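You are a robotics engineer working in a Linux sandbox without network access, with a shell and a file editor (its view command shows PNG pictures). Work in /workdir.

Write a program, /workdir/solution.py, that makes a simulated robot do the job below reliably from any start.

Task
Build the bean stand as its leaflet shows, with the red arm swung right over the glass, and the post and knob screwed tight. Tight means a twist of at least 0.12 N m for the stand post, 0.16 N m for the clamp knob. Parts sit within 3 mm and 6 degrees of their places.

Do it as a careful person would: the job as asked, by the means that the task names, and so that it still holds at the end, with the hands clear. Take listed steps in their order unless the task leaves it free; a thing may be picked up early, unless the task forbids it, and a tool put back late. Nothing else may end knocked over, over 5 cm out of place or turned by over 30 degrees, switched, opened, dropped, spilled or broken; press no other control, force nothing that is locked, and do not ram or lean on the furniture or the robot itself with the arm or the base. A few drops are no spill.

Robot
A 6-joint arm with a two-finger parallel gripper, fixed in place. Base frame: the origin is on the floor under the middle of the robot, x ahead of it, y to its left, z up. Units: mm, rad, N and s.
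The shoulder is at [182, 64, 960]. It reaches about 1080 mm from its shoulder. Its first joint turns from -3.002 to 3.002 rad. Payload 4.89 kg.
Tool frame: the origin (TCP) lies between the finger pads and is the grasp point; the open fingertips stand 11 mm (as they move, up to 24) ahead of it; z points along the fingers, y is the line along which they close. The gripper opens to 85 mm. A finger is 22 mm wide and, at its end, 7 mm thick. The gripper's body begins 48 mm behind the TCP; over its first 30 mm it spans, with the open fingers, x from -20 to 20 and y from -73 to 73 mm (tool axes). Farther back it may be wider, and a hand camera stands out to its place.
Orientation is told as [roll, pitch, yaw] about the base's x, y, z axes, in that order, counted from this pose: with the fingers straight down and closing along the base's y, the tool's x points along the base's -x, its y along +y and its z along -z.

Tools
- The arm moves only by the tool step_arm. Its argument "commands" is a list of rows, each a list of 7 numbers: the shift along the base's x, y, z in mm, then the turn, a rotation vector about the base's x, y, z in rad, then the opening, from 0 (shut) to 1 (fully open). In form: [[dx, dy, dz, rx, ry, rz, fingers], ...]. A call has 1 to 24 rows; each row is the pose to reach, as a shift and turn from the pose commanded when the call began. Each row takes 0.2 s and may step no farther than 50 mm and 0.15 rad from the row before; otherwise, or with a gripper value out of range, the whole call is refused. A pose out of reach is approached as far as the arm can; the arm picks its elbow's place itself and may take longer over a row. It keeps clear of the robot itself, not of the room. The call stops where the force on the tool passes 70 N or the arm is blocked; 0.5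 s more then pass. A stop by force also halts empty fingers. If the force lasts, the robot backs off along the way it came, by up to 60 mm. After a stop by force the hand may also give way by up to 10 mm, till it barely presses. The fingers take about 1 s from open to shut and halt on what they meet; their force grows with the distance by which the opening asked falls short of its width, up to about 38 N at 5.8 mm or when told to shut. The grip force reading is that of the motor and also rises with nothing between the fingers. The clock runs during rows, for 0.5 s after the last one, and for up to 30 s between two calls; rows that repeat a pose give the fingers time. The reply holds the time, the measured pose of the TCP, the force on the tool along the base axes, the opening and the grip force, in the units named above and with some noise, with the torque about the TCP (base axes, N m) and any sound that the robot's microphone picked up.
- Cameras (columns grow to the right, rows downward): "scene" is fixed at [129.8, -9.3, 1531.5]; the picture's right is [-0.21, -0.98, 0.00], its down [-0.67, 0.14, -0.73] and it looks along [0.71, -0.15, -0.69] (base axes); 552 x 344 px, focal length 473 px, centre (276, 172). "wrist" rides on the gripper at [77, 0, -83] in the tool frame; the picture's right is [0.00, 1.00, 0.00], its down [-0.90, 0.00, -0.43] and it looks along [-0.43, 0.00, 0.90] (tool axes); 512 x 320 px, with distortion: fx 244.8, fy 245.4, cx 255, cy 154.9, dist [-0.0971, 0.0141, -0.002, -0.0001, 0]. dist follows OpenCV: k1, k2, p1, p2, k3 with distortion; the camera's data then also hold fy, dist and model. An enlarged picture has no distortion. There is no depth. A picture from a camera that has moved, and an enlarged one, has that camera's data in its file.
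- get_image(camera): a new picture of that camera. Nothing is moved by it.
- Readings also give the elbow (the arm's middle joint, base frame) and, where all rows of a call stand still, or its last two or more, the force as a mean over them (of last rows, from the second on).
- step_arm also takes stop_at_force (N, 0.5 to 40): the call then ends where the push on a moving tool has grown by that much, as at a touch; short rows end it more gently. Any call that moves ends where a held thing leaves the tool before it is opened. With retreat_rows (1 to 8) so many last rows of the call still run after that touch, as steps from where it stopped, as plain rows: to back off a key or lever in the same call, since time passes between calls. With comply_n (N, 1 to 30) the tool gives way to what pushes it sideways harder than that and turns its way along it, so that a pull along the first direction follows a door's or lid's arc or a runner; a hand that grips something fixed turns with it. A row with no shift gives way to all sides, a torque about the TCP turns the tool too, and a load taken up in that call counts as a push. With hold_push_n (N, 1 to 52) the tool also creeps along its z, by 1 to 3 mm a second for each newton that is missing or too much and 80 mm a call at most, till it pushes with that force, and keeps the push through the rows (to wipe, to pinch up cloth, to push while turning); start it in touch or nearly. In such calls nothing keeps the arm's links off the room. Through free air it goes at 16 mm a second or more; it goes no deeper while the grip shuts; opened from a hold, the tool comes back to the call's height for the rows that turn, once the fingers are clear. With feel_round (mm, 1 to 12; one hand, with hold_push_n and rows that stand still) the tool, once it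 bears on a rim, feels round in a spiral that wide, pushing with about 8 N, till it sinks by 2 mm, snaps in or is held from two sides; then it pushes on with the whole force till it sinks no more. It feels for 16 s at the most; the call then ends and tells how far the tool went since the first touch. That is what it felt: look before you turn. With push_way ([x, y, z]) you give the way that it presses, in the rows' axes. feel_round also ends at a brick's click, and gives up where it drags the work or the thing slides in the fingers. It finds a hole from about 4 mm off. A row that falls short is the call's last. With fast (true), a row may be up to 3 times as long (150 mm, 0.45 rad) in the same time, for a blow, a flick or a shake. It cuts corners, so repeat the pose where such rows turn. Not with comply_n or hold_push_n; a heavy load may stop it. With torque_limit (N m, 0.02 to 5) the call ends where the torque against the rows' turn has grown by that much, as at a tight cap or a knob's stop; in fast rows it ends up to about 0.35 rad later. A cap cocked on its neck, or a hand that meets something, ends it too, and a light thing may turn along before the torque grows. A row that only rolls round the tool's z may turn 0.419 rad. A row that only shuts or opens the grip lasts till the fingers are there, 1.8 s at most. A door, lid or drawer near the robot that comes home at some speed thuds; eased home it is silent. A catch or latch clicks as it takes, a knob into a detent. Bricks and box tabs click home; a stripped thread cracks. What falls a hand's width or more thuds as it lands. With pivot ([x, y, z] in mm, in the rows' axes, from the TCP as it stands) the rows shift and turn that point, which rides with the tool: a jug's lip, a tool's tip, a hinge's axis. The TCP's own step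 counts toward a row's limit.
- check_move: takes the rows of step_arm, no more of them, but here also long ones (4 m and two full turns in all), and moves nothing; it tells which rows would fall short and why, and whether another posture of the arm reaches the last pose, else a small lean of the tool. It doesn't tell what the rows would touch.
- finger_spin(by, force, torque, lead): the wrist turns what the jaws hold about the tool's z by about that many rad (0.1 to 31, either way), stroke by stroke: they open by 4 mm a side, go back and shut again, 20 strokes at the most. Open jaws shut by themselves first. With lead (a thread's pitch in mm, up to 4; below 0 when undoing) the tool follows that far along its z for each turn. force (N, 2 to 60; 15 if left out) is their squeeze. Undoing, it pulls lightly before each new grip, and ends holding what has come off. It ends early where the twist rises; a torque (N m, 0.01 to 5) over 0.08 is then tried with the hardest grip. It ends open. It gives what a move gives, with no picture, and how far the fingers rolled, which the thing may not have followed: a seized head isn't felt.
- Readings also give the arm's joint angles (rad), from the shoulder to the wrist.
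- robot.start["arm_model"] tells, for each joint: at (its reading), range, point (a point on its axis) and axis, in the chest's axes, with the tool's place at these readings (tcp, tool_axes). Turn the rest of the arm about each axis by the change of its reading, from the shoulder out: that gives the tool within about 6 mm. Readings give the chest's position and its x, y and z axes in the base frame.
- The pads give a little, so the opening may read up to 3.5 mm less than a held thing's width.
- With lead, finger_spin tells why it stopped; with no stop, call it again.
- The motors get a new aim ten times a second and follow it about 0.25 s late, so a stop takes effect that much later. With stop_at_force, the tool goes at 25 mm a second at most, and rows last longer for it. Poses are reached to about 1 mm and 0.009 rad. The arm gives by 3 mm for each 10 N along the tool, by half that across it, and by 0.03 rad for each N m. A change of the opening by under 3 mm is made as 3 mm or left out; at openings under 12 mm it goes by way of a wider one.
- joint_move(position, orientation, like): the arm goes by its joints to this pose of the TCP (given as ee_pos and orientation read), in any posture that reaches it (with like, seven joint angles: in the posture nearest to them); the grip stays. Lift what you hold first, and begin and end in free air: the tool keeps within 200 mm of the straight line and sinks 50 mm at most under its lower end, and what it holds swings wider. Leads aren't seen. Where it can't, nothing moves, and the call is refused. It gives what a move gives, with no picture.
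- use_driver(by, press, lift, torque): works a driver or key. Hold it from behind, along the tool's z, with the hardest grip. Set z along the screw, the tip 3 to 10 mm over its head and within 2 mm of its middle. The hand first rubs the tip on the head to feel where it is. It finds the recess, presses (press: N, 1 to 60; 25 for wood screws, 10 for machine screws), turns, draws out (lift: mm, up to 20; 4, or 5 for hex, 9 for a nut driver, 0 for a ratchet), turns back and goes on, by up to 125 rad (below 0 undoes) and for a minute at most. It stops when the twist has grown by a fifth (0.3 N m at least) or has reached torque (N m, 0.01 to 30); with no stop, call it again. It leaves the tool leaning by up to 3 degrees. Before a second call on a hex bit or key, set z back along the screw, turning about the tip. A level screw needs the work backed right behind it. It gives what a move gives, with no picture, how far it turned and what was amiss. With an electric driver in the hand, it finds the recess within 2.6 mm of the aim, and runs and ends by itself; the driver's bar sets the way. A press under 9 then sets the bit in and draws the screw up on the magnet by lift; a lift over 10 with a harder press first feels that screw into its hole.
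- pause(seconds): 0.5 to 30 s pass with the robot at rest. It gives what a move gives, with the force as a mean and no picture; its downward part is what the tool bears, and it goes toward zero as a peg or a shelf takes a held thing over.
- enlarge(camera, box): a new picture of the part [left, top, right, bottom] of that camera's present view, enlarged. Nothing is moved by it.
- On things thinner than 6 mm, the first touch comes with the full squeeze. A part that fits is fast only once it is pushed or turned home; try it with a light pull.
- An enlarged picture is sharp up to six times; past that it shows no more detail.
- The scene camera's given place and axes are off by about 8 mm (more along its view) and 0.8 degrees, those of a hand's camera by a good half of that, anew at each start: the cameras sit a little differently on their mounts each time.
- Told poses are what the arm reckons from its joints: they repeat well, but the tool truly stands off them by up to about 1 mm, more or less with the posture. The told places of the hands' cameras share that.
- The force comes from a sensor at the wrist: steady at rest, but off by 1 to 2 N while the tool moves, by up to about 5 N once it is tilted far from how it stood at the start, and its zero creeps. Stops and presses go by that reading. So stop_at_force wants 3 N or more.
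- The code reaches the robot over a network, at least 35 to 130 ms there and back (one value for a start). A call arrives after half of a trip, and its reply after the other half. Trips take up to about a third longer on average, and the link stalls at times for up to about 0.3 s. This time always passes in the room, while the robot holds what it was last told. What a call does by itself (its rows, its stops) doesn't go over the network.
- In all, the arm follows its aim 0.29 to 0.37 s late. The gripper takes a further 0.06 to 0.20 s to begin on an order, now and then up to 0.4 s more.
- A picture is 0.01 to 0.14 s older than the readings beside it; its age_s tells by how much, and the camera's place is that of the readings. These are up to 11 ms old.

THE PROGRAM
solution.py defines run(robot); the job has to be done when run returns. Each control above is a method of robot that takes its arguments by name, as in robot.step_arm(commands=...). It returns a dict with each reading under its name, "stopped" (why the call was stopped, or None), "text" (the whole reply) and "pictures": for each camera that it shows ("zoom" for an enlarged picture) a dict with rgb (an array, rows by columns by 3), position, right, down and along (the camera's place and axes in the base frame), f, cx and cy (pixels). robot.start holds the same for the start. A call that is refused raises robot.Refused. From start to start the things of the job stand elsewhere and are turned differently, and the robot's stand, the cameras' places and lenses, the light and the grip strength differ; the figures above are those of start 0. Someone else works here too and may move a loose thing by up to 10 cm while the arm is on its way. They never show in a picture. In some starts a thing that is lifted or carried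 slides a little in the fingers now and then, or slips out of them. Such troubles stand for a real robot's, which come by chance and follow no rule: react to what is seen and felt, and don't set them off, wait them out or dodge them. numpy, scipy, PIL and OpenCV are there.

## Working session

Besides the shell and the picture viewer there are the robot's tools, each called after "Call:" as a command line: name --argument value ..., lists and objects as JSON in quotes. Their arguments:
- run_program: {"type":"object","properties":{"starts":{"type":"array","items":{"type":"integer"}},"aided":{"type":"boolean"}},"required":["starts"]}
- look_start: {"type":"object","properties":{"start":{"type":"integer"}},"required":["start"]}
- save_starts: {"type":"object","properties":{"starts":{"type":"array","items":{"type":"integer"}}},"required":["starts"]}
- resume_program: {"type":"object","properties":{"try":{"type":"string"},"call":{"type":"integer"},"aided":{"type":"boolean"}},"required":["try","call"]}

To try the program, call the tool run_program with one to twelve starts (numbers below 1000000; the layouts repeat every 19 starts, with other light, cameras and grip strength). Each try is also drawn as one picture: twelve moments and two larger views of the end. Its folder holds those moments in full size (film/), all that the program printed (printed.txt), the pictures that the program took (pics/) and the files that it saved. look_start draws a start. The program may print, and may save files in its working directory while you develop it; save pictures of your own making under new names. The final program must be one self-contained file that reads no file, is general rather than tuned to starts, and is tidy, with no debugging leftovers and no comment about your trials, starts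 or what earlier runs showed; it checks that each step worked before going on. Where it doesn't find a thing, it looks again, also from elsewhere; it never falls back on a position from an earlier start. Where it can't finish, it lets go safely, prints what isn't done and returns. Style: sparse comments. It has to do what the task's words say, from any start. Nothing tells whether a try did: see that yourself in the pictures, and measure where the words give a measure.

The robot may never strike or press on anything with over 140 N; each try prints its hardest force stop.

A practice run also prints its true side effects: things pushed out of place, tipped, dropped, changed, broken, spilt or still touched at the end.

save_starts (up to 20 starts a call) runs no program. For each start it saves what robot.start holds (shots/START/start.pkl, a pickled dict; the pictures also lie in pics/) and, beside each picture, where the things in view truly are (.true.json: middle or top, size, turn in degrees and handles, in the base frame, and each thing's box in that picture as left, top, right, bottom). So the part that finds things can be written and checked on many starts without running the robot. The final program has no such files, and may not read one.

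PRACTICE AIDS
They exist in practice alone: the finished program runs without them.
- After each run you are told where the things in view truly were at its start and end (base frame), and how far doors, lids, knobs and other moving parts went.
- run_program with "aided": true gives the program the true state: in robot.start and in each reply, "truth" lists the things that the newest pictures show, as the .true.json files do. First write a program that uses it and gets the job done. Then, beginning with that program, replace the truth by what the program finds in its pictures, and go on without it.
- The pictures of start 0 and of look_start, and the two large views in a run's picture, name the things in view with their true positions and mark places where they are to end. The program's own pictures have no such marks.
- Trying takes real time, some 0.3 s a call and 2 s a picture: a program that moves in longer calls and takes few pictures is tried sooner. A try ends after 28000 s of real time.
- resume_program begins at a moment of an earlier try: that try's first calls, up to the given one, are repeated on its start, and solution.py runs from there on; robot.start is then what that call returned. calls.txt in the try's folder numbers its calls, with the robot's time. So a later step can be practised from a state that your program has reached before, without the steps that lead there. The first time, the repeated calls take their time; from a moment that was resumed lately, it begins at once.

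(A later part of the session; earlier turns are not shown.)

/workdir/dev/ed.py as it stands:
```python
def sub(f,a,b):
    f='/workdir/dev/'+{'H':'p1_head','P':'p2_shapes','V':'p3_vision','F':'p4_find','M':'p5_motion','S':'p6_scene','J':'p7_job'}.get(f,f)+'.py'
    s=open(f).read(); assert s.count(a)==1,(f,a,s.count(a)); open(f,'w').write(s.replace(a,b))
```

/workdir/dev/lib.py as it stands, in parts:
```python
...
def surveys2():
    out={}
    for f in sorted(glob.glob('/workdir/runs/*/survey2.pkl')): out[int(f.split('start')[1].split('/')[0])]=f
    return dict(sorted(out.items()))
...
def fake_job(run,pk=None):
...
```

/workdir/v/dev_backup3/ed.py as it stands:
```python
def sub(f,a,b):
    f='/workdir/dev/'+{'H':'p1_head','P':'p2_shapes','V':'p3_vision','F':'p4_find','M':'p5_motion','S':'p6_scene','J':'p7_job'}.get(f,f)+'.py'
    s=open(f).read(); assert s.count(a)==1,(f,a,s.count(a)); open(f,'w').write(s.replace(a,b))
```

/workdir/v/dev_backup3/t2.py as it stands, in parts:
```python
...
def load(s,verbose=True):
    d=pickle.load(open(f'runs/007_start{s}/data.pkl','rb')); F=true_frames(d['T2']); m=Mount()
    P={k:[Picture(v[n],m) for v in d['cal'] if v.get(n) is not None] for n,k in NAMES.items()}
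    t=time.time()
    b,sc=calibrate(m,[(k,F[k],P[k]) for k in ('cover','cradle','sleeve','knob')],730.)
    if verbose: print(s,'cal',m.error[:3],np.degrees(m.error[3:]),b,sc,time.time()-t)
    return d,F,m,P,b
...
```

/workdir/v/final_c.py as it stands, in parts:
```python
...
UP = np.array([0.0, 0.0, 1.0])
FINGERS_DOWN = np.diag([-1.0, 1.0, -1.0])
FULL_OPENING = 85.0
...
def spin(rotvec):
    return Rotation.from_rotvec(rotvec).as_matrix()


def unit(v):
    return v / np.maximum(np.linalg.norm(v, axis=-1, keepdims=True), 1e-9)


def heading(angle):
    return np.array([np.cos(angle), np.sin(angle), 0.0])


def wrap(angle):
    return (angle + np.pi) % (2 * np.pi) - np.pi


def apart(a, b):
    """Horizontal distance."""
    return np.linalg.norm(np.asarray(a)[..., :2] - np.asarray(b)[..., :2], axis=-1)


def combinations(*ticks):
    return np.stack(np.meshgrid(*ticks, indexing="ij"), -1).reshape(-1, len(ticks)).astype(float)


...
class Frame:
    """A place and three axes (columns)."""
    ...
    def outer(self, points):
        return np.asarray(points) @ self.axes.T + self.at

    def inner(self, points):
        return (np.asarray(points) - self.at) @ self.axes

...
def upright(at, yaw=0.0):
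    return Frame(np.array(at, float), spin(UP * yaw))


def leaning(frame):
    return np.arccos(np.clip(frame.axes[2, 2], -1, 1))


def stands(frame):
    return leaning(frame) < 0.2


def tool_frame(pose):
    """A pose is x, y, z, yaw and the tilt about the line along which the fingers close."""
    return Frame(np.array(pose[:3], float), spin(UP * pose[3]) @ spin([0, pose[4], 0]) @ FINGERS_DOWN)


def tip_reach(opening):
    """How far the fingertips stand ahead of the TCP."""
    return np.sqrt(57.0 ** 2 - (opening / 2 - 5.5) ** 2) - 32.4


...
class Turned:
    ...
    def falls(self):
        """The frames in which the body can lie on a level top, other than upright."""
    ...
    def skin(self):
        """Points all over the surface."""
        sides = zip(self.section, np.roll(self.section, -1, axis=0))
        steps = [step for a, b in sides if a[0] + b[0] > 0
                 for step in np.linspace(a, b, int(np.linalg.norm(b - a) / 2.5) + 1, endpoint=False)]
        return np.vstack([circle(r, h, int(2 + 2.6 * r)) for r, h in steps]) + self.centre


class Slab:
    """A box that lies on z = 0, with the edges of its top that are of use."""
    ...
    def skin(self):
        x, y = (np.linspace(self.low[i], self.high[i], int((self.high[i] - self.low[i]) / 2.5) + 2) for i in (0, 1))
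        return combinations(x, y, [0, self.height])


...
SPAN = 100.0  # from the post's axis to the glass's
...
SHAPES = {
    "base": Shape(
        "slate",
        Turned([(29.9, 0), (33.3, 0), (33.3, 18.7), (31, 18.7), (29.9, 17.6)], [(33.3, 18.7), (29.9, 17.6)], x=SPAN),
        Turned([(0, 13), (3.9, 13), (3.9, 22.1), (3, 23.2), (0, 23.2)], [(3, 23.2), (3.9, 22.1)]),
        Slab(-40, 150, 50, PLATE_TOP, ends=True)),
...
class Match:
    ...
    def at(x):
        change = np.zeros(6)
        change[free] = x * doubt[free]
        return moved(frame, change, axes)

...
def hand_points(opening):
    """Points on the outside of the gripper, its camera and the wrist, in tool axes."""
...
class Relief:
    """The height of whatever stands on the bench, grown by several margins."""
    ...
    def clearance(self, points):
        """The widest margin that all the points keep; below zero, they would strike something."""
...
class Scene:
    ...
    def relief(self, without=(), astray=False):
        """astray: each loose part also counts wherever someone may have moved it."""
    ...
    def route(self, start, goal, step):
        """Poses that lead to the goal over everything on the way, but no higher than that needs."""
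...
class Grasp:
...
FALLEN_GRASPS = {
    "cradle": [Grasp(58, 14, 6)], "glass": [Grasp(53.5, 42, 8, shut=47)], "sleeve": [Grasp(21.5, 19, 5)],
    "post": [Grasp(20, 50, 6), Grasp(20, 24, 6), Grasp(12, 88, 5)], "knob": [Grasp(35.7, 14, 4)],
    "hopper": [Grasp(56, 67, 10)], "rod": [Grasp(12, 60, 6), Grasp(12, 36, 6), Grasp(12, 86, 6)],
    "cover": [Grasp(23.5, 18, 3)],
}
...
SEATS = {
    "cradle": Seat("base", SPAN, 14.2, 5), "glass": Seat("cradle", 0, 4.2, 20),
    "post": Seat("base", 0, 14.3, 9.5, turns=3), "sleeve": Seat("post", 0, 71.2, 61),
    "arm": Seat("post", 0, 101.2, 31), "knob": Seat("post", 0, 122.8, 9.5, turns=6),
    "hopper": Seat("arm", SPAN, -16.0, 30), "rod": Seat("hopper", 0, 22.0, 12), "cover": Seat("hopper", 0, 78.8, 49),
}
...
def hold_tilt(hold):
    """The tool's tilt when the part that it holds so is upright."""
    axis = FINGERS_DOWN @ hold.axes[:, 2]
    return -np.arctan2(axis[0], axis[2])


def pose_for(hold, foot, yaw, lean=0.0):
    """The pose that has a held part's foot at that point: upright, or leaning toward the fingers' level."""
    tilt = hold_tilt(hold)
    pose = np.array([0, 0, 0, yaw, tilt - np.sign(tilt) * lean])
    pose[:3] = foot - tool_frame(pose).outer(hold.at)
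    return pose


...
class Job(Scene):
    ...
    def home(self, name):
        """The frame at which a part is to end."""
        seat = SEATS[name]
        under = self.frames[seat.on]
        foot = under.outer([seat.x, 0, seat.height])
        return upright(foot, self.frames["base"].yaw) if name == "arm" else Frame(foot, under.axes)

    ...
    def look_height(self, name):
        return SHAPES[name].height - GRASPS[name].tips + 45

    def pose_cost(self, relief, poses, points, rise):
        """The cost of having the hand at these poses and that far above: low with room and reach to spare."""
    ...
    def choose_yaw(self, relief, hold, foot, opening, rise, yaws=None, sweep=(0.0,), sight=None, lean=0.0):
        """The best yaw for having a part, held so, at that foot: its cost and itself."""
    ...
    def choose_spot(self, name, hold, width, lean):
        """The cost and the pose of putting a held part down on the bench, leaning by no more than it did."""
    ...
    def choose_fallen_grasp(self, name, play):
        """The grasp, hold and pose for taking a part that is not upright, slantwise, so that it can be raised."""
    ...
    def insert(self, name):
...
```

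```bash
cd /workdir && sed -n 1,200p dev/p4_find.py
```

```text
# ---------------------------------------------------------------- finding the parts

# Ranges of lightness, red over green and blue over green, as logarithms against the bench's colour.
PAINTS = {
    "red": [(-1.3, 0.2), (0.5, 2.0), (-0.2, 0.35)],
    "blue": [(-1.4, 0.0), (-0.6, -0.12), (0.33, 1.3)],
    "yellow": [(-1.2, 0.2), (0.05, 0.33), (-2.2, -0.7)],
    "slate": [(-1.1, -0.3), (-0.2, -0.04), (0.06, 0.3)],
    "black": [(-3.0, -0.4), (-0.08, 0.06), (-0.06, 0.1)],
    "pale": [(-0.35, 0.6), (-0.08, 0.06), (-0.06, 0.1)],
    "white": [(-0.7, 0.8), (-0.08, 0.08), (-0.1, 0.08)],
    "steel": [(-0.6, 0.8), (-0.08, 0.2), (-0.3, 0.08)],
}


def paint_matches(picture, uv, white, paints):
    """For each paint, how well, from 0 to 1, these pixels suit it."""
    red, green, blue = np.moveaxis(np.log(picture.colours(uv) / white + 0.05), -1, 0)
    values = (red + green + blue) / 3, red - green, blue - green
    heed = 1 if picture.heed is None else picture.colours(uv, picture.heed)
    for paint in paints:
        miss = sum((np.maximum(np.maximum(low - value, value - high), 0) / give) ** 2
                   for value, (low, high), give in zip(values, PAINTS[paint], (0.15, 0.06, 0.06)))
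        yield heed / (1 + miss)


class Overview:
    """Pictures laid over one another level by level, as if seen from straight above.

    Its layers: the edges that run in each of several ways, the paints, upright edges, and the weights.
    """

    CELL, LEVEL, WAYS, BORDER = 2.0, 4.0, 8, 80
    ONE, ZERO = 120, 64  # how the layers' values are kept as bytes
    WALLS, WEIGHT = -2, -1

    def __init__(self, pictures, bench, white, low, high):
        self.bench, self.low = bench, np.array(low, float)
        self.size = np.ceil((high - self.low) / self.CELL).astype(int)
        ticks = [np.arange(count + 2 * self.BORDER) for count in self.size]
        self.cells = combinations(*ticks).reshape(len(ticks[0]), -1, 2).astype(np.float32)
        self.sheets = [self.flatten(picture, white) for picture in pictures]
        self.layers, self.weights = {}, {}

    def flatten(self, picture, white):
        """The picture's layers as cast on the bench, packed to spare memory."""
        eye = picture.lens.at
        grain = (eye[2] - self.bench) / 280
        ticks = np.arange(-100, 101) * 4 * grain
        ground = combinations(eye[0] + ticks, eye[1] + ticks, self.bench).reshape(len(ticks), -1, 3)
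        weight = picture.shows(ground) * np.maximum(unit(eye - ground)[..., 2] - 0.5, 0) * 2 / grain
        column, row, columns, rows = cv2.boundingRect((weight > 0).astype(np.uint8))

        def finer(values):
            return cv2.resize(values[row:row + rows, column:column + columns].astype(np.float32), None, fx=4, fy=4)

        uv = finer(picture.pixels(ground))
        flat = picture.colours(uv)
        light = cv2.blur(flat.mean(2), (9, 9))[..., None] + 60
        dx, dy = (cv2.Sobel(flat, -1, *way, scale=0.125) / light for way in ((0, 1), (1, 0)))
        xx, xy, yy = (dx * dx).sum(2), (dx * dy).sum(2), (dy * dy).sum(2)

        def edges(x, y):
            along = ((yy - xx) * (x * x - y * y) - 4 * xy * x * y) / (xx + yy + 0.03 ** 2)
            return cv2.GaussianBlur(np.maximum(along, 0).astype(np.float32), (0, 0), 1.0)

        ways = [edges(*heading(way * np.pi / self.WAYS)[:2]) for way in range(self.WAYS)]
        clutter = cv2.GaussianBlur(np.mean(ways, axis=0), (0, 0), 6)
        walls = edges(*np.moveaxis(unit(finer(ground - eye)[..., :2]), -1, 0))
        layers = [*(way - clutter for way in ways), *paint_matches(picture, uv, white, PAINTS), walls - clutter, 1]
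        weight = cv2.erode(finer(weight), np.ones((7, 7)))
        layers = [np.clip(layer * weight * self.ONE + self.ZERO + 0.5, 0, 255).astype(np.uint8) for layer in layers]
        packed = [zlib.compress(layer.tobytes(), 1) for layer in layers]
        return eye, ground[row, column, :2] - 1.5 * grain, grain, weight.shape, packed

    def overlay(self, level, index, radius=0):
        """With a radius: the lesser of the values that far to the left and right, as each picture sees it."""
        total = np.full(self.cells.shape[:2], -self.ZERO * len(self.sheets), np.int16)
        for eye, corner, grain, size, packed in self.sheets:
            spread = (eye[2] - self.bench) / max(eye[2] - self.bench - level * self.LEVEL, 20)
            foot = (eye[:2] - self.low) / self.CELL + self.BORDER
            scale = self.CELL * spread / grain
            x, y = (eye[:2] - corner) / grain - foot * scale
            layer = np.frombuffer(zlib.decompress(packed[index]), np.uint8).reshape(size)
            sheet = cv2.warpAffine(layer, np.array([[scale, 0, y], [0, scale, x]]), self.cells.shape[1::-1],
                                   flags=cv2.INTER_LINEAR | cv2.WARP_INVERSE_MAP, borderValue=self.ZERO)
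            if radius:
                side = unit(self.cells - foot.astype(np.float32)) * np.float32([1, -1]) * (radius / self.CELL)
                sheet = np.minimum(*(cv2.remap(sheet, self.cells[..., ::-1] + way, None, cv2.INTER_LINEAR,
                                               borderValue=self.ZERO) for way in (side, -side)))
            total += sheet
        return total

    def layer(self, level, index, radius=0):
        if level not in self.weights:
            self.weights[level] = self.overlay(level, self.WEIGHT) + self.ONE // 10
        if (level, index, radius) not in self.layers:
            mean = self.overlay(level, index, radius) * np.float32(self.ONE) / self.weights[level]
            self.layers[level, index, radius] = np.clip(np.rint(mean), -127, 127).astype(np.int8)
        return self.layers[level, index, radius]

    def gather(self, points, kinds):
        """The mean over these points of their layers, for every place to which they could be shifted."""
        cells = np.round(points / [self.CELL, self.CELL, self.LEVEL]).astype(int) + [self.BORDER, self.BORDER, 0]
        total = np.zeros(self.size, np.int16)
        for (x, y, level), kind in zip(cells, kinds):
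            total += self.layer(level, *kind)[x:x + self.size[0], y:y + self.size[1]]
        return total / np.float32(self.ONE * len(points))

    def likely_frames(self, shape, rest, taken, count):
        """The places, away from the points taken, at which a part that rests so suits the pictures best."""
        eye = rest.inner(UP * 3000 + [30, 20, 0])
        points, tangents = shape.edges(eye)
        chosen = np.linspace(0, len(points) - 1, 70).astype(int)
        points, tangents = rest.outer(points[chosen]), tangents[chosen] @ rest.axes.T
        spots = rest.outer(shape.spots[~shape.hides(shape.spots, eye)][::2])
        paint = [(self.WAYS + list(PAINTS).index(shape.paint),)] * len(spots)
        standing = shape.round and abs(rest.axes[2, 2]) > 0.99
        walls = 0
        if standing and shape.height > 60:
            heights = np.linspace(0.3, 0.85, 4) * shape.height
            radii = [int(round(apart(shape.skin[np.abs(shape.skin[:, 2] - h) < 2], UP).max())) for h in heights]
            walls = self.gather(rest.outer(np.outer(heights, UP)), [(self.WALLS, r) for r in radii])
        best, turn = np.zeros(self.size), np.zeros(self.size)
        for yaw in [0.0] if standing else np.arange(72) * np.pi / 36:
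            ways = np.round((np.arctan2(tangents[:, 1], tangents[:, 0]) + yaw) / np.pi * self.WAYS).astype(int)
            turned = upright([0, 0, 0], yaw)
            edges = self.gather(turned.outer(points), zip(ways % self.WAYS))
            score = (edges + walls) * self.gather(turned.outer(spots), paint)
            turn[score > best] = yaw
            best = np.maximum(best, score)
        self.layers.clear()
        peaks = np.argwhere((best == ndimage.maximum_filter(best, 11)) & (best > 0.02))
        frames, least = [], 0
        for peak in peaks[np.argsort(-best[tuple(peaks.T)])]:
            if len(frames) == count or best[tuple(peak)] < least:
                break
            frame = upright([*(self.low + peak * self.CELL), self.bench], turn[tuple(peak)]) @ rest
            if np.mean(taken.query(frame.outer(shape.spots))[0] < 4) < 0.2:
                frames.append(frame)
                least = least or 0.5 * best[tuple(peak)]
        return frames


def edge_merit(picture, uv, normals, blur):
    """For each set of pixels, by how much more the picture's edges run with the part's than across them."""
    along, across = (edge_support(picture, uv, way, blur).mean(1) for way in (normals, normals[:, ::-1] * [1, -1]))
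    return along - across


def best_shift(pictures, shape, frame, shifts, blur):
    """The merit and the frame after that one of the shifts that suits the pictures best."""
    merit = np.zeros(len(shifts))
    for picture in pictures:
        points, _, normals = outline(picture, shape, frame)
        few = slice(None, None, len(points) // 100 + 1)
        if len(points) > 20:
            uv = picture.pixels(frame.outer(points[few]) + shifts[:, None])
            merit += edge_merit(picture, uv, normals[few], blur * picture.scale(frame.outer(shape.middle)))
    return merit.max(), Frame(frame.at + shifts[merit.argmax()], frame.axes)


def prop_up(pictures, shape, frame, bench):
    """The frame, leaned and shifted in ever smaller steps for as long as that suits the pictures better."""
    for angle in (0.4, 0.4, 0.2, 0.2, 0.1, 0.1, 0.05):
        middle, ticks = Frame(frame.outer(shape.middle)), np.linspace(-30, 30, 9) * angle
        shifts, options = combinations(ticks, ticks, ticks[1:-1]), []
        for axis in [*circle(1, 0, 8), UP, -UP, 0 * UP]:
            turned = middle @ Frame(np.zeros(3), spin(axis * angle)) @ middle.inverse() @ frame
            turned.at[2] += max(bench - turned.outer(shape.spots)[:, 2].min(), 0)
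            possible = shifts[shifts[:, 2] > bench - 3 - turned.outer(shape.spots)[:, 2].min()]
            options.append(best_shift(pictures, shape, turned, possible, max(4 * angle, 0.8)))
        frame = max(options, key=lambda option: option[0])[1]
    return frame


def scour(pictures, shape, rest, place, reach):
    """The frames, within reach of that place, at which a part that rests so suits the pictures best."""
    ticks = np.arange(-reach, reach + 1, 2.5)
    shifts, found = combinations(ticks, ticks, 0), []
    count = 1 if shape.round and abs(rest.axes[2, 2]) > 0.99 else int(0.8 * shape.length)
    for yaw in np.arange(count) * 2 * np.pi / count:
        frame = upright(place, yaw) @ rest
        frame.at[:2] += (place - frame.outer(shape.middle))[:2]
        found.append(best_shift(pictures, shape, frame, shifts, 1.2))
    frames = []
    for _, frame in sorted(found, key=lambda option: -option[0]):
        if all(np.trace(frame.axes.T @ other.axes) < 2.7 for other in frames):
            frames.append(frame)
    return frames[:3]


def judge(pictures, shape, frame, white, others=(), reach=4.0, lift=0.0):
    """How well, from 0 to 1, the best pictures bear out a part near that frame, and where they have it."""
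    worth = [p.shows(frame.outer(shape.spots)).mean() ** 2 * p.scale(frame.at) for p in pictures]
    views = []
    for picture in [pictures[i] for i in np.argsort(worth)[::-1][:5] if worth[i] > 0.4 * max(worth)]:
        points, _, normals = outline(picture, shape, frame, others)
        spots = frame.outer(shape.spots[~shape.hides(shape.spots, frame.inner(picture.lens.at))])
```

```bash
cd /workdir && sed -n 105,225p dev/p3_vision.py; cat dev/lib.py | sed -n 1,80p; cat runs/062_start10880/printed.txt
```

```text
        blocks += [([-x, y0, z0], [x, y1, z1]), ([-x, -y1, z0], [x, -y0, z1])]
    return [(np.array(low, float), np.array(high, float)) for low, high in blocks]


@dataclass
class Match:
    """Points of a part's edges, and where a picture shows them."""
    picture: Picture
    points: np.ndarray
    found: np.ndarray
    normals: np.ndarray
    weights: np.ndarray

    def misses(self, frame, lens=None):
        """How far, in mm, the edges of a part at that frame lie from those seen."""
        off = self.picture.pixels(frame.outer(self.points), lens) - self.found
        return (off * self.normals).sum(1) / self.picture.scale(frame.at)

    def borne_out(self, frame):
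        """How well, from 0 to 1, each point of a part at that frame lies on an edge seen."""
        return self.weights * (np.abs(self.misses(frame)) < max(0.3, 0.7 / self.picture.scale(frame.at)))

    def stretches_seen(self, frame):
        """The same for stretches of the picture, so that edges that fall on one another count once."""
        cells = np.round(self.picture.pixels(frame.outer(self.points)) / (3 * self.picture.scale(frame.at)))
        index = np.unique(cells, axis=0, return_inverse=True)[1].ravel()
        return np.bincount(index, self.borne_out(frame)) / np.bincount(index)


def outline(picture, shape, frame, others=()):
    """The edges of a part that the picture can show: points in the part, pixels and their normals."""
    eye = picture.lens.at
    points, tangents = shape.edges(frame.inner(eye))
    world = frame.outer(points)
    keep = picture.shows(world)
    for other, where in others:
        keep &= ~other.hides(where.inner(world), where.inner(eye))
    points, tangents = points[keep], tangents[keep]
    uv = picture.pixels(frame.outer(points))
    along = unit(picture.pixels(frame.outer(points + 0.2 * tangents)) - uv)
    return points, uv, along[:, ::-1] * [1, -1]


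def edge_profiles(picture, uv, normals, reach):
    """The contrast across each edge point, at half-pixel steps to either side."""
    steps = np.arange(-np.ceil(reach) - 0.5, np.ceil(reach) + 0.6, 0.5)
    across = uv[:, None] + normals[:, None] * steps[:, None]
    side = normals[:, None, ::-1] * [1, -1]
    values = sum(picture.colours(across + side * k) for k in (-1.5, 0.0, 1.5)) / 3
    slope = np.linalg.norm(values[:, 2:] - values[:, :-2], axis=-1)
    return steps[1:-1], slope / (values.mean((1, 2))[:, None] + 60)


def match_edges(picture, shape, frame, reach_mm, others=()):
    points, uv, normals = outline(picture, shape, frame, others)
    if len(points) < 12:
        raise Unseen("the part is out of view")
    reach = max(reach_mm * picture.scale(frame.at), 1.5)
    steps, contrast = edge_profiles(picture, uv, normals, reach)
    before, here, after = contrast[:, :-2], contrast[:, 1:-1], contrast[:, 2:]
    merit = np.where((here >= before) & (here > after), np.minimum(here, 0.15), 0)
    merit = merit * np.exp(-1.5 * (steps[1:-1] / reach) ** 2)
    best = (np.arange(len(points)), merit.argmax(1))
    bend = np.minimum(before[best] - 2 * here[best] + after[best], -1e-9)
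    offset = steps[1:-1][best[1]] + np.clip(0.25 * (before[best] - after[best]) / bend, -0.5, 0.5)
    weights = np.clip((here[best] - 0.012) / 0.035, 0, 1) * (merit[best] > 0)
    return Match(picture, points, uv + normals * offset[:, None], normals, weights)


def moved(frame, change, axes=np.eye(3)):
    """The frame shifted and turned about its own origin, both given in those axes."""
    return Frame(frame.at + axes @ change[:3], spin(axes @ change[3:]) @ frame.axes)


def edge_support(picture, uv, normals, blur):
    """How strongly, from 0 to 1, the picture shows an edge at those pixels and across those normals."""
    xx, xy, yy = np.moveaxis(picture.colours(uv, picture.edge_field(max(round(blur * 4) / 4, 0.5))), -1, 0)
    nx, ny = normals[..., 0], normals[..., 1]
    return np.maximum((xx - yy) * (nx * nx - ny * ny) + 4 * xy * nx * ny, 0)


def search(picture, shape, frame, changes, step, others=(), pivot=None, costs=0.0):
    """The frame, after that one of the changes (shift and turn, in the pivot's axes) that suits the picture best."""
    points, _, normals = outline(picture, shape, frame, others)
    if len(points) < 12:
        raise Unseen("the part is out of view")
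    pivot = pivot or Frame(frame.at)
    points = pivot.inner(frame.outer(points))
    support = []
    for batch in np.array_split(changes, len(changes) // 200 + 1):
        uv = picture.pixels(pivot.outer(points @ spin(batch[:, 3:]).transpose(0, 2, 1) + batch[:, None, :3]))
        support.extend(edge_support(picture, uv, normals, 0.6 * step * picture.scale(frame.at)).mean(1))
    best = changes[np.argmax(np.array(support) - costs)]
    return pivot @ Frame(best[:3], spin(best[3:])) @ pivot.inverse() @ frame


def slide_onto(picture, shape, frame, reach_mm, others=(), lifts=0):
    """The level shift within reach, after one of the lifts, that lays the part's edges best on the picture's."""
    coarse = max(reach_mm / 12, 0.7)
    for reach, step, ups in ((reach_mm, coarse, lifts), (1.07 * coarse, coarse / 2.8, 0)):
        ticks = np.arange(-reach, reach + 0.01, step)
        frame = search(picture, shape, frame, combinations(ticks, ticks, ups, 0, 0, 0), step, others)
    return frame


def robust_solve(misses, x, weights, softness, rounds):
    """Gauss-Newton that discounts misses beyond the softness; x is in units of its own doubt."""
    for _ in range(rounds):
        miss = misses(x)
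        slopes = np.array([misses(x + d) - miss for d in 0.01 * np.eye(len(x))]).T / 0.01
        w = weights / (1 + (miss / softness) ** 2) ** 2 / EDGE_NOISE ** 2
        x = x - np.linalg.solve(slopes.T @ (slopes * w[:, None]) + np.eye(len(x)), slopes.T @ (w * miss) + x)
    return x


def fit_part(pictures, shape, frame, doubt, reaches=(1.5, 0.8, 0.5), axes=np.eye(3), others=()):
    """Fits a part's frame to pictures. doubt: how far it may be off in each of its six ways.

    Returns the frame, the share of its edges that the pictures bear out, and the matches.
    """
    doubt = np.array(doubt, float)
import glob,pickle,sys,time,re,traceback
import numpy as np
np.set_printoptions(precision=2,suppress=True,linewidth=200)
for _f in sorted(glob.glob('/workdir/dev/p[0-9]_*.py')): exec(compile(open(_f).read(),_f,'exec'))
NAMES={'stand base':'base','glass cradle':'cradle','measuring glass':'glass','spacer sleeve':'sleeve','swing arm':'arm','bean hopper':'hopper','stopper rod':'rod','hopper cover':'cover','stand post':'post','clamp knob':'knob'}
def true_frames(T):
    out={}
    for n,k in NAMES.items():
        if n not in T: continue
        t=T[n]; yaw=np.radians(t['yaw']); p=np.array([*t['centre'][:2],t['foot_top_z'][0]])
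        if k=='base': p=p-55*heading(yaw)
        if k=='arm': p=p-53*heading(yaw)
        out[k]=upright(p,yaw)
    return out
def draw(pic,shape,frame,s=2,col=(0,255,0),im=None,others=()):
    if im is None: im=cv2.resize((255*(pic.rgb/255)**0.8).astype('u1'),None,fx=s,fy=s,interpolation=cv2.INTER_CUBIC)
    p,uv,n=outline(pic,shape,frame,others)
    for u in uv: cv2.circle(im,tuple(np.round(((u+.5)*s-.5)*16).astype(int)),16,col,-1,cv2.LINE_AA,4)
    return im
def grid(ims,n,fn,size=None):
    size=size or ims[0].shape[1::-1]
    ims=[cv2.resize(x,size,interpolation=cv2.INTER_AREA) for x in ims]
    while len(ims)%n: ims.append(ims[0]*0)
    cv2.imwrite(fn,np.vstack([np.hstack(ims[j:j+n]) for j in range(0,len(ims),n)])[...,::-1])
import json,os
def saved(run,mount,opening=85):
    out=[]
    for f in sorted(glob.glob(f'/workdir/runs/{run}/pics/*_zoom.json')+glob.glob(f'/workdir/runs/{run}/pics/*_wrist.json')):
        d=json.load(open(f)); d['rgb']=cv2.imread(f[:-4]+'png')[...,::-1]; out.append(Picture(d,mount,opening)); out[-1].file=os.path.basename(f)
    return out
def noted(run,i,m,opening):
    P=[p for p in saved(run,m,opening) if 'zoom' in p.file]
    ref=cv2.resize(cv2.imread(glob.glob(f'/workdir/runs/{run}/n{i:03d}_*.jpg')[0]),(64,40),interpolation=cv2.INTER_AREA)[...,::-1].astype(float)
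    return min(P,key=lambda p:np.abs(cv2.resize(255*(p.rgb/255)**.8,(64,40),interpolation=cv2.INTER_AREA)-ref).mean())
def mount_of(run):
    for fn in ('log.txt','printed.txt'):
        if os.path.exists(f'/workdir/runs/{run}/{fn}'):
            for l in open(f'/workdir/runs/{run}/{fn}'):
                if l.startswith('calibrated'):
                    v=[float(x) for x in re.findall(r'-?\d+\.\d*',l)[:6]]; m=Mount(); m.error=np.r_[v[:3],np.radians(v[3:])]; return m
def surveys():
    out={}
    for f in sorted(glob.glob('/workdir/runs/*/survey.pkl')):
        s=int(f.split('start')[1].split('/')[0]); out[s]=f
    return dict(sorted(out.items()))
def load_survey(f,calibrated=False):
    D=pickle.load(open(f,'rb')); run=f.split('/')[-2]
    m=(mount_of(run) if calibrated else None) or Mount()
    T={}
    for t in D['T']: T.setdefault(t['name'],t)
    return [[Picture(p,m) for p in pair] for pair in D['pairs']],true_frames(T),T,D['pivot']
def surveys2():
    out={}
    for f in sorted(glob.glob('/workdir/runs/*/survey2.pkl')): out[int(f.split('start')[1].split('/')[0])]=f
    return dict(sorted(out.items()))
def load2(f):
    D=pickle.load(open(f,'rb')); m=Mount(); m.error=D['error']
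    D['rows']=[[Picture(p,m,hand_blocks(85)) for p in r] for r in D['rows']]; D['T']=D['T'] if isinstance(D['T'],dict) else {t['name']:t for t in D['T']}; D['true']=true_frames(D['T']); D['frames']={n:Frame(*v) for n,v in D['frames'].items()}
    return D
def relief_image(D,fix=None):
    fix=D['fixtures'] if fix is None else fix
    H=np.zeros((400,500),np.float32); c=np.clip(((fix[:,:2]-[400,-450])/2).astype(int),0,[399,499]); np.maximum.at(H,tuple(c.T),fix[:,2]-D['bench'])
    H=cv2.dilate(H,np.ones((2,2)))
    im=cv2.applyColorMap(np.clip(H*2,0,255).astype('u1'),cv2.COLORMAP_TURBO)[...,::-1].copy(); im[H==0]=0
    for n,f in D['frames'].items():
        c=np.clip(((f.outer(SHAPES[n].skin)[:,:2]-[400,-450])/2).astype(int),0,[399,499]); im[tuple(c.T)]=im[tuple(c.T)]//2+110
    return im[::-1,::-1]

def log(*a): print(*a)
def fake_job(run,pk=None):
    pk=pk or sorted(glob.glob(f'/workdir/runs/{run}/again*.pkl'),key=os.path.getmtime)[-1]
    D=load2(pk if '/' in pk else f'/workdir/runs/{run}/{pk}.pkl')
    class R: start=pickle.load(open('/workdir/shots/0/start.pkl','rb'))
    J=Job(R); J.linkage.pivot=D['pivot']; J.frames=D['frames']; J.done=D.get('done',[]); J.bench=D['bench']; J.white=D['white']; J.fixtures=D['fixtures']; J.mount.error=D['error']
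    A=load2(f'/workdir/runs/{run}/survey2.pkl')
    places=np.array([f.at[:2] for f in A['frames'].values()])
    spots=combinations(*(np.arange(low, high, 20) for low, high in zip(places.min(0), places.max(0))), J.bench)
    J.free_spots=spots[Delaunay(places).find_simplex(spots[:, :2]) >= 0]
    return J,D
Trouble: the part slipped out of the fingers.
Trouble: the part slipped out of the fingers.
Trouble: the fingers met something on the way down to the cover.
Trouble: the fingers met something on the way down to the cover.
Trouble: the fingers met something on the way down to the cover.
Stopped: the fingers met something on the way down to the cover. Not done: fitting the cover, the last check.
```

```bash
cd /workdir && cat > /tmp/e1.py <<'EOF'
import sys; sys.path.insert(0,'/workdir/dev')
from ed import sub
sub('P','''    """sunk: how much of its foot may be hidden in the rack. likely, sure: the shares of its outline that show it."""

    def __init__(self, paint, *bodies, clear=False, sunk=0.0):
''','''    """sunk: how much of its foot may be hidden in the rack. likely, sure: the shares of its outline that show it.

    downs: for a part that is not round, its directions that point down when it has fallen over.
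    """

    def __init__(self, paint, *bodies, clear=False, sunk=0.0, downs=()):
''')
sub('P','''        self.falls = bodies[0].falls() if self.round else []
''','''        self.flat = self.height < 0.45 * self.length
        self.falls = bodies[0].falls() if self.round else []
        for down in downs:
            axes = Rotation.align_vectors([-UP], [down])[0].as_matrix()
            self.falls.append(Frame(-UP * (self.skin @ axes[2]).min(), axes))

    def let_go(self, frame):
        """Where the part comes to lie from that frame: a flat one, set on its edge, tips onto its foot."""
        if not self.flat or not 0.2 < leaning(frame) < 1.45:
            return frame
        edge = min(frame.outer(self.skin), key=lambda point: point[2])
        turned = Frame(edge, spin(unit(np.cross(frame.axes[:, 2], UP)) * leaning(frame))) @ Frame(-edge) @ frame
        return upright([*turned.at[:2], edge[2]], turned.yaw)
''')
sub('P','''        seen = np.ones(len(points), bool) if self.clear''','''        if not self.round and eye[2] < self.height:
            level = tangents[:, 2] == 0
            points, tangents = np.vstack([points, points[level] * [1, 1, 0]]), np.vstack([tangents, tangents[level]])
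        seen = np.ones(len(points), bool) if self.clear''')
sub('P','''        Slab(11, 82, 7, 14, ends=False)),''','''        Slab(11, 82, 7, 14, ends=False),
        downs=[(0.075, 0, 1), (-0.06, 1, 0), (-0.06, -1, 0)]),''')
sub('J','''"cover": Grasp(23.5, 12.5, 5.5),''','''"cover": Grasp(23.5, 11.3, 6.3),''')
sub('J','''    "cover": [Grasp(23.5, 18, 3)],
}
SLANTS = (0, 0.25, 0.5, 0.65, 0.8, 0.95, -0.3, -0.6)  # of the hand, toward the top of a fallen part
''','''    "cover": [Grasp(23.5, 18, 3), Grasp(57, 8, 8)], "arm": [Grasp(26, 9, 8), Grasp(38, 7, 6, x=SPAN)],
}
SLANTS = (0, 0.25, 0.5, 0.65, 0.8, 0.95, 1.1, -0.3, -0.6)  # of the hand, toward the top of a fallen part
BRINK = 1.25  # a lean at which a flat part is set on its edge, to tip upright
''')
sub('J','ATTEMPTS = 5','ATTEMPTS = 7')
sub('J','''        hold = hold @ Frame(shape.middle * [1, 1, 0])
        spread =''','''        spread =''')
sub('J','''        for rest in sorted([Frame(np.zeros(3))] + shape.falls, key=leaning):
            resting = leaning(rest)
            if options or resting > lean + 0.1:
                break
            for spot in spots:
                inward = self.linkage.bearing(spot) + np.pi
                foot = spot + UP * rest.at[2] + heading(inward) * rest.at[0]
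                yaws = inward + np.pi * (hold_tilt(hold) > 0) + np.arange(-3, 4) * 0.2 if resting else None
                cost, yaw = self.choose_yaw(relief, hold, foot, min(width + 18, FULL_OPENING), 80, yaws, lean=resting)
                if yaw is not None:
                    options.append((cost + 40 * resting, pose_for(hold, foot, yaw, resting)))
''','''        for resting in sorted([0.0] + [BRINK] * shape.flat + [leaning(rest) for rest in shape.falls if shape.round]):
            if options or resting > lean + 0.1:
                break
            tool = tool_frame(pose_for(hold, UP, 0.0, resting))
            middle = shape.let_go(tool @ hold).outer(shape.middle)
            centred = Frame(tool.inner([*middle[:2], (tool @ hold).outer(shape.skin)[:, 2].min()]), hold.axes)
            for spot in spots:
                inward = self.linkage.bearing(spot) + np.pi * (hold_tilt(hold) <= 0)
                yaws = inward + np.arange(-3, 4) * 0.2 if resting and not shape.flat else None
                cost, yaw = self.choose_yaw(relief, centred, spot, width + 18, 80, yaws, lean=resting)
                if yaw is not None:
                    options.append((cost + 40 * resting, pose_for(centred, spot, yaw, resting)))
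''')
sub('J','''        points = hand_points(opening)
        bearing = self.linkage.bearing(foot)''','''        points = hand_points(min(opening, FULL_OPENING))
        bearing = self.linkage.bearing(foot)''')
sub('J','''                taking, yaw = self.choose_yaw(relief, hold, frame.at, min(grasp.width + play, FULL_OPENING),
                                              self.look_height(name), yaws, sight=frame.at + UP * SHAPES[name].height)''',
'''                taking, yaw = self.choose_yaw(relief, hold, frame.at, grasp.width + play, self.look_height(name), yaws,
                                              sight=frame.at + UP * SHAPES[name].height)''')
sub('J','''        lean, floor, options = leaning(frames[0]), frames[0].outer(shape.skin)[:, 2].min(), []
        if name == "sleeve":
            frames.append(frames[0] @ Frame(UP * shape.height, FINGERS_DOWN))
        for frame, grasp in product(frames, FALLEN_GRASPS.get(name, [])):
            contact, points = frame.outer(UP * grasp.tips), hand_points(min(grasp.width + play, FULL_OPENING))
            bearing = self.linkage.bearing(contact)
            towards = [np.arctan2(frame.axes[1, 2], frame.axes[0, 2])] if lean < 2.9 else np.arange(6) * np.pi / 3
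            for toward, side, slant in combinations(towards, [1, -1], SLANTS):
                depth = min(grasp.depth, (contact[2] - floor - 2 - 11 * abs(np.sin(slant))) / np.cos(slant))
                pose = np.array([0, 0, 0, bearing + wrap(toward + np.pi * (side < 0) - bearing), side * slant])
                pose[:3] = contact - tool_frame(pose).outer(UP * (tip_reach(grasp.width) - depth))
                cost = self.pose_cost(relief, [pose], points, 70) + max(-depth, 0)
                if cost < np.inf:
''','''        lean, skin, options = leaning(frames[0]), frames[0].outer(shape.skin), []
        itself, floor = Relief(skin, self.bench), skin[:, 2].min()
        if name == "sleeve":
            frames.append(frames[0] @ Frame(UP * shape.height, FINGERS_DOWN))
        for frame, grasp in product(frames, [] if on_its_side(name, frames[0]) else FALLEN_GRASPS[name]):
            contact, points = frame.outer([grasp.x, 0, grasp.tips]), hand_points(min(grasp.width + play, FULL_OPENING))
            bearing, top = self.linkage.bearing(contact), frame.axes[:, 2]
            if not shape.round:
                top = contact - frame.outer([SPAN / 2, 0, grasp.tips])
            towards = np.arange(8) * np.pi / 4 if shape.round and lean > 2.9 else np.arctan2(top[1], top[0])
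            for toward, side, slant in combinations(towards, [1, -1], SLANTS):
                depth = min(grasp.depth, (contact[2] - floor - 2 - 11 * abs(np.sin(slant))) / np.cos(slant))
                pose = np.array([0, 0, 0, bearing + wrap(toward + np.pi * (side < 0) - bearing), side * slant])
                pose[:3] = contact - tool_frame(pose).outer(UP * (tip_reach(grasp.width) - depth))
                cost = self.pose_cost(relief, [pose], points, 70) + max(-depth, 0)
                if cost < np.inf and itself.clearance(tool_frame(pose).outer(points)) >= 0:
''')
sub('J','''def cheapest(options):''','''def on_its_side(name, frame):
    """The arm, lying so, cannot be righted by a tilt of the hand."""
    return name == "arm" and abs(frame.axes[2, 1]) > 0.7


def cheapest(options):''')
sub('J','''        """Draws a low part that is hemmed in toward free room, under the shut fingertips."""
''','''        """Draws a low part toward free room under the shut fingertips. The arm on its side is rolled over so."""
''')
sub('J','''        top = np.array([*middle[:2], skin[apart(skin, middle) < 12, 2].max() + tip_reach(0)])
        for way, turn in combinations(np.arange(16) * np.pi / 8, np.arange(-5, 6) * 0.5):
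''','''        ways = np.arange(16) * np.pi / 8
        if on_its_side(name, frame):
            middle, ways = frame.outer([SPAN, 0, 7]), np.arctan2(-frame.axes[1, 2], -frame.axes[0, 2])
        top = np.array([*middle[:2], skin[apart(skin, middle) < 12, 2].max() + tip_reach(0)])
        for way, turn in combinations(ways, np.arange(-5, 6) * 0.5):
''')
sub('J','''        self.frames[name], self.held = Frame(np.array([*frame.at[:2], planned.at[2]]), planned.axes), None
        if stands(planned):
            self.frames[name] = upright(self.frames[name].at, frame.yaw)
''','''        foot = np.array([*frame.at[:2], planned.at[2]])
        self.frames[name] = upright(foot, frame.yaw) if stands(planned) else shape.let_go(Frame(foot, planned.axes))
        self.held = None
''')
sub('J','''        hand, name, width = self.hand, self.held, self.grasp.width
        goal = self.choose_spot''','''        hand, name, shape, width = self.hand, self.held, SHAPES[self.held], self.grasp.width
        goal = self.choose_spot''')
EOF
python3 /tmp/e1.py && cat dev/t37.py | head -50; python3 - <<'EOF'
exec(open('/workdir/dev/lib.py').read())
for n,s in SHAPES.items(): print(n,s.flat,round(s.height/s.length,2),[round(np.degrees(leaning(f))) for f in s.falls],[f.at.round(1).tolist() for f in s.falls])
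print(list(surveys2().items()))
EOF
```

```text
exec(open('/workdir/dev/lib.py').read())
def log(*a): pass
import sys
TRUE={0:(1056,215,-45),1:(952,239,-45),2:(959,162,-45),3:(926,134,-45),4:(898,228,-45),5:(938,228,-43),6:(1008,241,-46),7:(1044,217,-47),8:(862,319,-49),9:(970,158,-45),10:(1009,103,-49),11:(985,356,-45),12:(1071,200,-46),13:(1092,250,-45),14:(950,183,-45),15:(950,179,-45),16:(985,215,-45),17:(950,179,-45)}
done=set()
files={}
for s,f in surveys2().items():
    D=pickle.load(open(f,'rb'))
    if len(D['frames'])==10 and not D.get('done'): files[s%19]=f
print(sorted(files))
for lay,f in sorted(files.items()):
    if lay%2!=int(sys.argv[1]): continue
    run=f.split('/')[-2]
    try: J,D=fake_job(run,'survey2')
    except Exception as e:
        D=load2(f); print(lay,run,'ERR',repr(e)); continue
    if lay not in TRUE: continue
    x,y,a=TRUE[lay]; F=upright([x,y,J.bench],np.radians(a))
    g=combinations(np.arange(-228,229,3),np.arange(0,560,5))
    face=F.outer(np.c_[g[:,0],-96-8+g[:,1]*0.5,np.minimum(g[:,1]*0.866,285)])
    res={}
    for mode in ('old','new'):
        J,D=fake_job(run,'survey2')
        if mode=='new': J.fixtures=np.vstack([J.fixtures,face])
        J.done=[]; out=[]
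        for name in SEATS:
            try:
                hold,yaw=J.choose_grasp(name,GRASPS[name],22,lambda h:J.choose_place(name,h)[0])
                c,py=J.choose_place(name,hold)
                a=pose_for(hold,J.frames[name].at,yaw); J.held,J.hold=name,hold
                b=pose_for(hold,J.home(name).at+UP*J.hover(name),py)
                J.hand.reading=dict(J.hand.reading,grip_width=GRASPS[name].width)
                n=len(J.route(a,b,32))
                out.append(f'{name[:3]} t{hold_tilt(hold):.2f} c{c:.0f}')
            except Trouble as e:
                out.append(f'{name[:3]} !!{type(e).__name__}')
            J.held=None; J.frames[name]=J.home(name); J.done.append(name)
            if name=='knob':
                try: J.choose_grasp('arm',ARM_BY_ITS_RING,18)
                except Trouble: out.append('ring!!')
        res[mode]=out
    print(lay,run,[(a,b) for a,b in zip(res['old'],res['new']) if a!=b or '!!' in a],flush=True)
base True 0.12 [] []
cradle True 0.42 [90, 180] [[-8.5, 0.0, 28.9], [-0.0, 0.0, 24.0]]
glass False 1.0 [85, 180] [[-34.6, 0.0, 23.4], [-0.0, 0.0, 66.0]]
post False 1.0 [90] [[-48.8, 0.0, 10.0]]
sleeve False 1.0 [90, 180] [[-14.8, 0.0, 10.9], [-0.0, 0.0, 30.0]]
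arm True 0.17 [176, 90, 90] [[0.0, 0.0, 22.9], [0.0, 0.0, 13.0], [0.0, 0.0, 13.0]]
knob False 0.6 [180, 90] [[-0.0, 0.0, 21.3], [-12.1, 0.0, 17.7]]
hopper False 1.0 [90, 73, 180] [[-48.3, 0.0, 28.0], [-46.2, 0.0, 11.9], [-0.0, 0.0, 85.0]]
rod False 1.0 [94] [[-45.7, 0.0, 12.5]]
cover True 0.42 [180, 140] [[-0.0, 0.0, 24.0], [-4.7, 0.0, 26.0]]
[(20, '/workdir/runs/026_start20/survey2.pkl'), (22, '/workdir/runs/025_start22/survey2.pkl'), (23, '/workdir/runs/029_start23/survey2.pkl'), (28, '/workdir/runs/030_start28/survey2.pkl'), (32, '/workdir/runs/030_start32/survey2.pkl'), (33, '/workdir/runs/026_start33/survey2.pkl'), (35, '/workdir/runs/026_start35/survey2.pkl'), (38, '/workdir/runs/031_start38/survey2.pkl'), (39, '/workdir/runs/031_start39/survey2.pkl'), (40, '/workdir/runs/030_start40/survey2.pkl'), (41, '/workdir/runs/030_start41/survey2.pkl'), (43, '/workdir/runs/031_start43/survey2.pkl'), (44, '/workdir/runs/031_start44/survey2.pkl'), (45, '/workdir/runs/032_start45/survey2.pkl'), (46, '/workdir/runs/032_start46/survey2.pkl'), (47, '/workdir/runs/029_start47/survey2.pkl'), (48, '/workdir/runs/032_start48/survey2.pkl'), (49, '/workdir/runs/032_start49/survey2.pkl'), (57, '/workdir/runs/033_start57/survey2.pkl'), (58, '/workdir/runs/033_start58/survey2.pkl'), (59, '/workdir/runs/033_start59/survey2.pkl'), (60, '/workdir/runs/033_start60/survey2.pkl'), (61, '/workdir/runs/040_start61/survey2.pkl'), (62, '/workdir/runs/040_start62/survey2.pkl'), (63, '/workdir/runs/040_start63/survey2.pkl'), (64, '/workdir/runs/040_start64/survey2.pkl'), (65, '/workdir/runs/041_start65/survey2.pkl'), (66, '/workdir/runs/041_start66/survey2.pkl'), (67, '/workdir/runs/041_start67/survey2.pkl'), (68, '/workdir/runs/041_start68/survey2.pkl'), (69, '/workdir/runs/045_start69/survey2.pkl'),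 (70, '/workdir/runs/045_start70/survey2.pkl'), (71, '/workdir/runs/045_start71/survey2.pkl'), (72, '/workdir/runs/045_start72/survey2.pkl'), (73, '/workdir/runs/046_start73/survey2.pkl'), (74, '/workdir/runs/046_start74/survey2.pkl'), (75, '/workdir/runs/046_start75/survey2.pkl'), (76, '/workdir/runs/046_start76/survey2.pkl'), (88, '/workdir/runs/054_start88/survey2.pkl')]
```

```bash
cd /workdir && cat > /tmp/e2.py <<'EOF'
import sys; sys.path.insert(0,'/workdir/dev')
from ed import sub
sub('P','''    downs: for a part that is not round, its directions that point down when it has fallen over.
    """

    def __init__(self, paint, *bodies, clear=False, sunk=0.0, downs=()):
        self.paint, self.bodies, self.clear, self.sunk = paint, bodies, clear, sunk
''','''    flat: it does not stay on its edge. downs: the ways in which a part that is not round points down when fallen.
    """

    def __init__(self, paint, *bodies, clear=False, sunk=0.0, flat=False, downs=()):
        self.paint, self.bodies, self.clear, self.sunk, self.flat = paint, bodies, clear, sunk, flat
''')
sub('P','''        self.flat = self.height < 0.45 * self.length
''','')
sub('P','''        downs=[(0.075''','''        flat=True, downs=[(0.075''')
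sub('P','''(23.5, 0), (6.85, 0)])),
}''','''(23.5, 0), (6.85, 0)]),
        flat=True),
}''')
EOF
python3 /tmp/e2.py && cat > dev/t41.py <<'EOF'
exec(open('/workdir/dev/lib.py').read())
def log(*a): pass
files={}
for s,f in surveys2().items():
    D=pickle.load(open(f,'rb'))
    if len(D['frames'])==10 and not D.get('done'): files[s%19]=f
rng=np.random.default_rng(int(sys.argv[1]))
names=sys.argv[2].split(',')
for lay,f in sorted(files.items()):
    if lay%2!=int(sys.argv[1])%2: continue
    run=f.split('/')[-2]
    for name in names:
        J,D=fake_job(run,'survey2')
        J.done=[]
        for n in SEATS:
            if n==name: break
            J.frames[n]=J.home(n); J.done.append(n)
        shape=SHAPES[name]; start=J.frames[name]; rel=J.relief([name])
        for rest in shape.falls:
            if on_its_side(name,rest): continue
            for k in range(50):
                fr=upright(start.at*[1,1,0]+[*rng.normal(0,25,2),J.bench],start.yaw+rng.uniform(-3,3))@rest
                if rel.clearance(fr.outer(shape.skin)+UP*2)>=0: break
            J.frames[name]=fr; t=time.time(); out=[]
            for step in range(3):
                try:
                    for play in (22,10):
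                        try: g,hold,pose=J.choose_fallen_grasp(name,play); break
                        except NoWay:
                            if play==10: raise
                    c,goal=J.choose_spot(name,hold,g.width,leaning(J.frames[name]))
                    F=tool_frame(goal)@hold
                    J.route(np.array([*pose[:2],J.survey_height,0,0]),pose+[0,0,70,0,0],42)
                    J.held,J.hold=name,hold; J.hand.reading=dict(J.hand.reading,grip_width=g.width)
                    n=len(J.route(pose,goal+[0,0,50,0,0],32)); J.held=None
                    J.frames[name]=shape.let_go(F)
                    out.append(f'w{g.width} p{play} tilt {pose[4]:.2f}->{goal[4]:.2f} yaw {pose[3]:.1f}->{goal[3]:.1f} lean {np.degrees(leaning(F)):.0f} low {F.outer(shape.skin)[:,2].min()-J.bench:.1f} rows {n}')
                    if stands(J.frames[name]): break
                except Trouble as e:
                    out.append('!!'+str(e)); J.held=None; break
            print(lay,name,round(np.degrees(leaning(rest))),out,round(time.time()-t,1),flush=True)
EOF
(python3 dev/t41.py 0 cover,arm > v/t41a.txt 2>&1 &) ; python3 dev/t41.py 1 cover,arm > v/t41b.txt 2>&1; sleep 20; cat v/t41a.txt v/t41b.txt
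```

```text
0 cover 180 ['w57 p22 tilt -0.80->1.09 yaw 0.0->-0.9 lean 72 low 0.0 rows 24'] 32.0
0 cover 140 ['w57 p22 tilt -0.80->0.40 yaw -0.7->-0.3 lean 72 low -0.0 rows 18'] 3.6
0 arm 176 ['w38 p22 tilt 0.50->-1.47 yaw -1.1->-0.2 lean 72 low 0.0 rows 28'] 3.4
2 cover 180 ['w57 p22 tilt -0.80->1.09 yaw -0.8->-1.3 lean 72 low 0.0 rows 23'] 24.0
2 cover 140 ['w57 p22 tilt -0.00->1.20 yaw -2.9->-1.5 lean 72 low 0.0 rows 22'] 2.2
2 arm 176 ['w38 p22 tilt 0.50->-1.47 yaw -0.5->-0.2 lean 72 low 0.0 rows 27'] 1.9
4 cover 180 ['w57 p22 tilt -0.80->1.09 yaw 0.0->-1.1 lean 72 low 0.0 rows 25'] 24.9
4 cover 140 ['w57 p22 tilt -0.80->0.40 yaw -0.2->-0.3 lean 72 low 0.0 rows 18'] 1.9
4 arm 176 ['!!no way to take the fallen arm'] 0.5
6 cover 180 ['w57 p22 tilt -0.80->1.09 yaw -0.0->-1.2 lean 72 low 0.0 rows 25'] 26.4
6 cover 140 ['w57 p22 tilt -0.80->0.40 yaw -0.5->-0.1 lean 72 low 0.0 rows 18'] 3.5
6 arm 176 ['w38 p22 tilt 0.50->-1.47 yaw -2.1->-0.5 lean 72 low 0.0 rows 34'] 4.4
8 cover 180 ['w57 p22 tilt 1.10->-0.79 yaw -0.8->-0.2 lean 72 low 0.0 rows 24'] 29.3
8 cover 140 ['w57 p22 tilt 0.50->-0.70 yaw -0.3->-0.2 lean 72 low 0.0 rows 17'] 2.4
8 arm 176 ['w38 p22 tilt 0.50->-1.47 yaw -0.8->-0.2 lean 72 low 0.0 rows 27'] 5.2
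10 cover 180 ['w57 p22 tilt 1.10->-0.79 yaw -2.4->-0.5 lean 72 low 0.0 rows 30'] 27.5
10 cover 140 ['w57 p22 tilt 0.50->-0.70 yaw 1.0->-0.5 lean 72 low 0.0 rows 24'] 3.4
10 arm 176 ['w26 p22 tilt 0.95->-0.87 yaw -1.8->-0.3 lean 72 low 0.0 rows 34'] 1.3
12 cover 180 ['w57 p22 tilt 1.10->-0.79 yaw -1.6->-0.3 lean 72 low 0.0 rows 26'] 33.2
12 cover 140 ['w57 p22 tilt 0.50->-0.70 yaw -0.0->-0.3 lean 72 low 0.0 rows 17'] 2.4
12 arm 176 ['w26 p22 tilt -0.25->1.57 yaw -1.1->-1.8 lean 72 low -0.0 rows 26'] 1.9
1 cover 180 ['w57 p22 tilt -0.80->1.09 yaw -0.0->-1.3 lean 72 low 0.0 rows 25'] 30.8
1 cover 140 ['w57 p22 tilt 0.50->-0.70 yaw -0.5->-0.3 lean 72 low 0.0 rows 17'] 2.0
1 arm 176 ['w38 p22 tilt 0.65->-1.32 yaw -2.4->-0.3 lean 72 low 0.0 rows 39'] 2.8
3 cover 180 ['w57 p22 tilt -0.80->1.09 yaw -0.8->-1.3 lean 72 low 0.0 rows 23'] 28.7
3 cover 140 ['w57 p22 tilt 0.50->-0.70 yaw 0.2->-0.4 lean 72 low 0.0 rows 18'] 3.7
3 arm 176 ['w26 p22 tilt 0.25->-1.57 yaw -2.5->-0.1 lean 72 low 0.0 rows 40'] 2.8
5 cover 180 ['w57 p22 tilt 1.10->-0.79 yaw -1.6->-0.3 lean 72 low 0.0 rows 26'] 31.0
5 cover 140 ['w57 p22 tilt -0.80->0.40 yaw -0.6->-0.3 lean 72 low 0.0 rows 18'] 3.9
5 arm 176 ['w38 p22 tilt -0.60->1.22 yaw -0.6->-1.3 lean 72 low 0.0 rows 24'] 3.4
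7 cover 180 ['w57 p22 tilt -0.80->1.09 yaw -0.0->-1.0 lean 72 low 0.0 rows 32'] 4.8
7 cover 140 ['w57 p22 tilt -0.50->0.70 yaw -1.1->-0.2 lean 72 low 0.0 rows 30'] 0.9
7 arm 176 ['w26 p22 tilt -0.50->1.32 yaw 0.3->-1.7 lean 72 low 0.0 rows 34'] 3.4
9 cover 180 ['w57 p22 tilt -0.65->1.24 yaw -0.0->-1.4 lean 72 low 0.0 rows 26'] 6.6
9 cover 140 ['!!no way to take the fallen cover'] 0.2
9 arm 176 ['w38 p22 tilt 0.50->-1.47 yaw -0.8->-0.4 lean 72 low 0.0 rows 27'] 4.5
11 cover 180 ['w57 p22 tilt -0.80->1.09 yaw 0.0->-0.9 lean 72 low 0.0 rows 32'] 17.3
11 cover 140 ['w57 p22 tilt -0.00->1.20 yaw -2.3->-1.0 lean 72 low 0.0 rows 23'] 3.0
11 arm 176 ['w26 p22 tilt 0.25->-1.57 yaw -0.4->-0.1 lean 72 low 0.0 rows 26'] 3.4
13 cover 180 ['w57 p22 tilt -0.65->1.24 yaw 2.4->-1.3 lean 72 low 0.0 rows 43'] 6.5
13 cover 140 ['w57 p22 tilt -0.00->1.20 yaw -2.6->-1.3 lean 72 low 0.0 rows 23'] 1.8
13 arm 176 ['!!no way to take the fallen arm'] 0.3
15 cover 180 ['w57 p22 tilt 1.10->-0.79 yaw -2.4->-0.4 lean 72 low 0.0 rows 31'] 31.3
15 cover 140 ['w57 p22 tilt -0.25->0.95 yaw 2.0->-1.0 lean 72 low 0.0 rows 35'] 3.5
15 arm 176 ['w26 p22 tilt 0.25->-1.57 yaw 0.8->-0.3 lean 72 low 0.0 rows 27'] 2.9
17 cover 180 ['w57 p22 tilt -0.80->1.09 yaw -0.0->-1.5 lean 72 low 0.0 rows 26'] 22.4
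17 cover 140 ['w57 p22 tilt 0.50->-0.70 yaw -1.5->-0.5 lean 72 low 0.0 rows 20'] 2.5
17 arm 176 ['w26 p22 tilt 0.25->-1.57 yaw 0.9->-0.3 lean 72 low 0.0 rows 28'] 4.8
```

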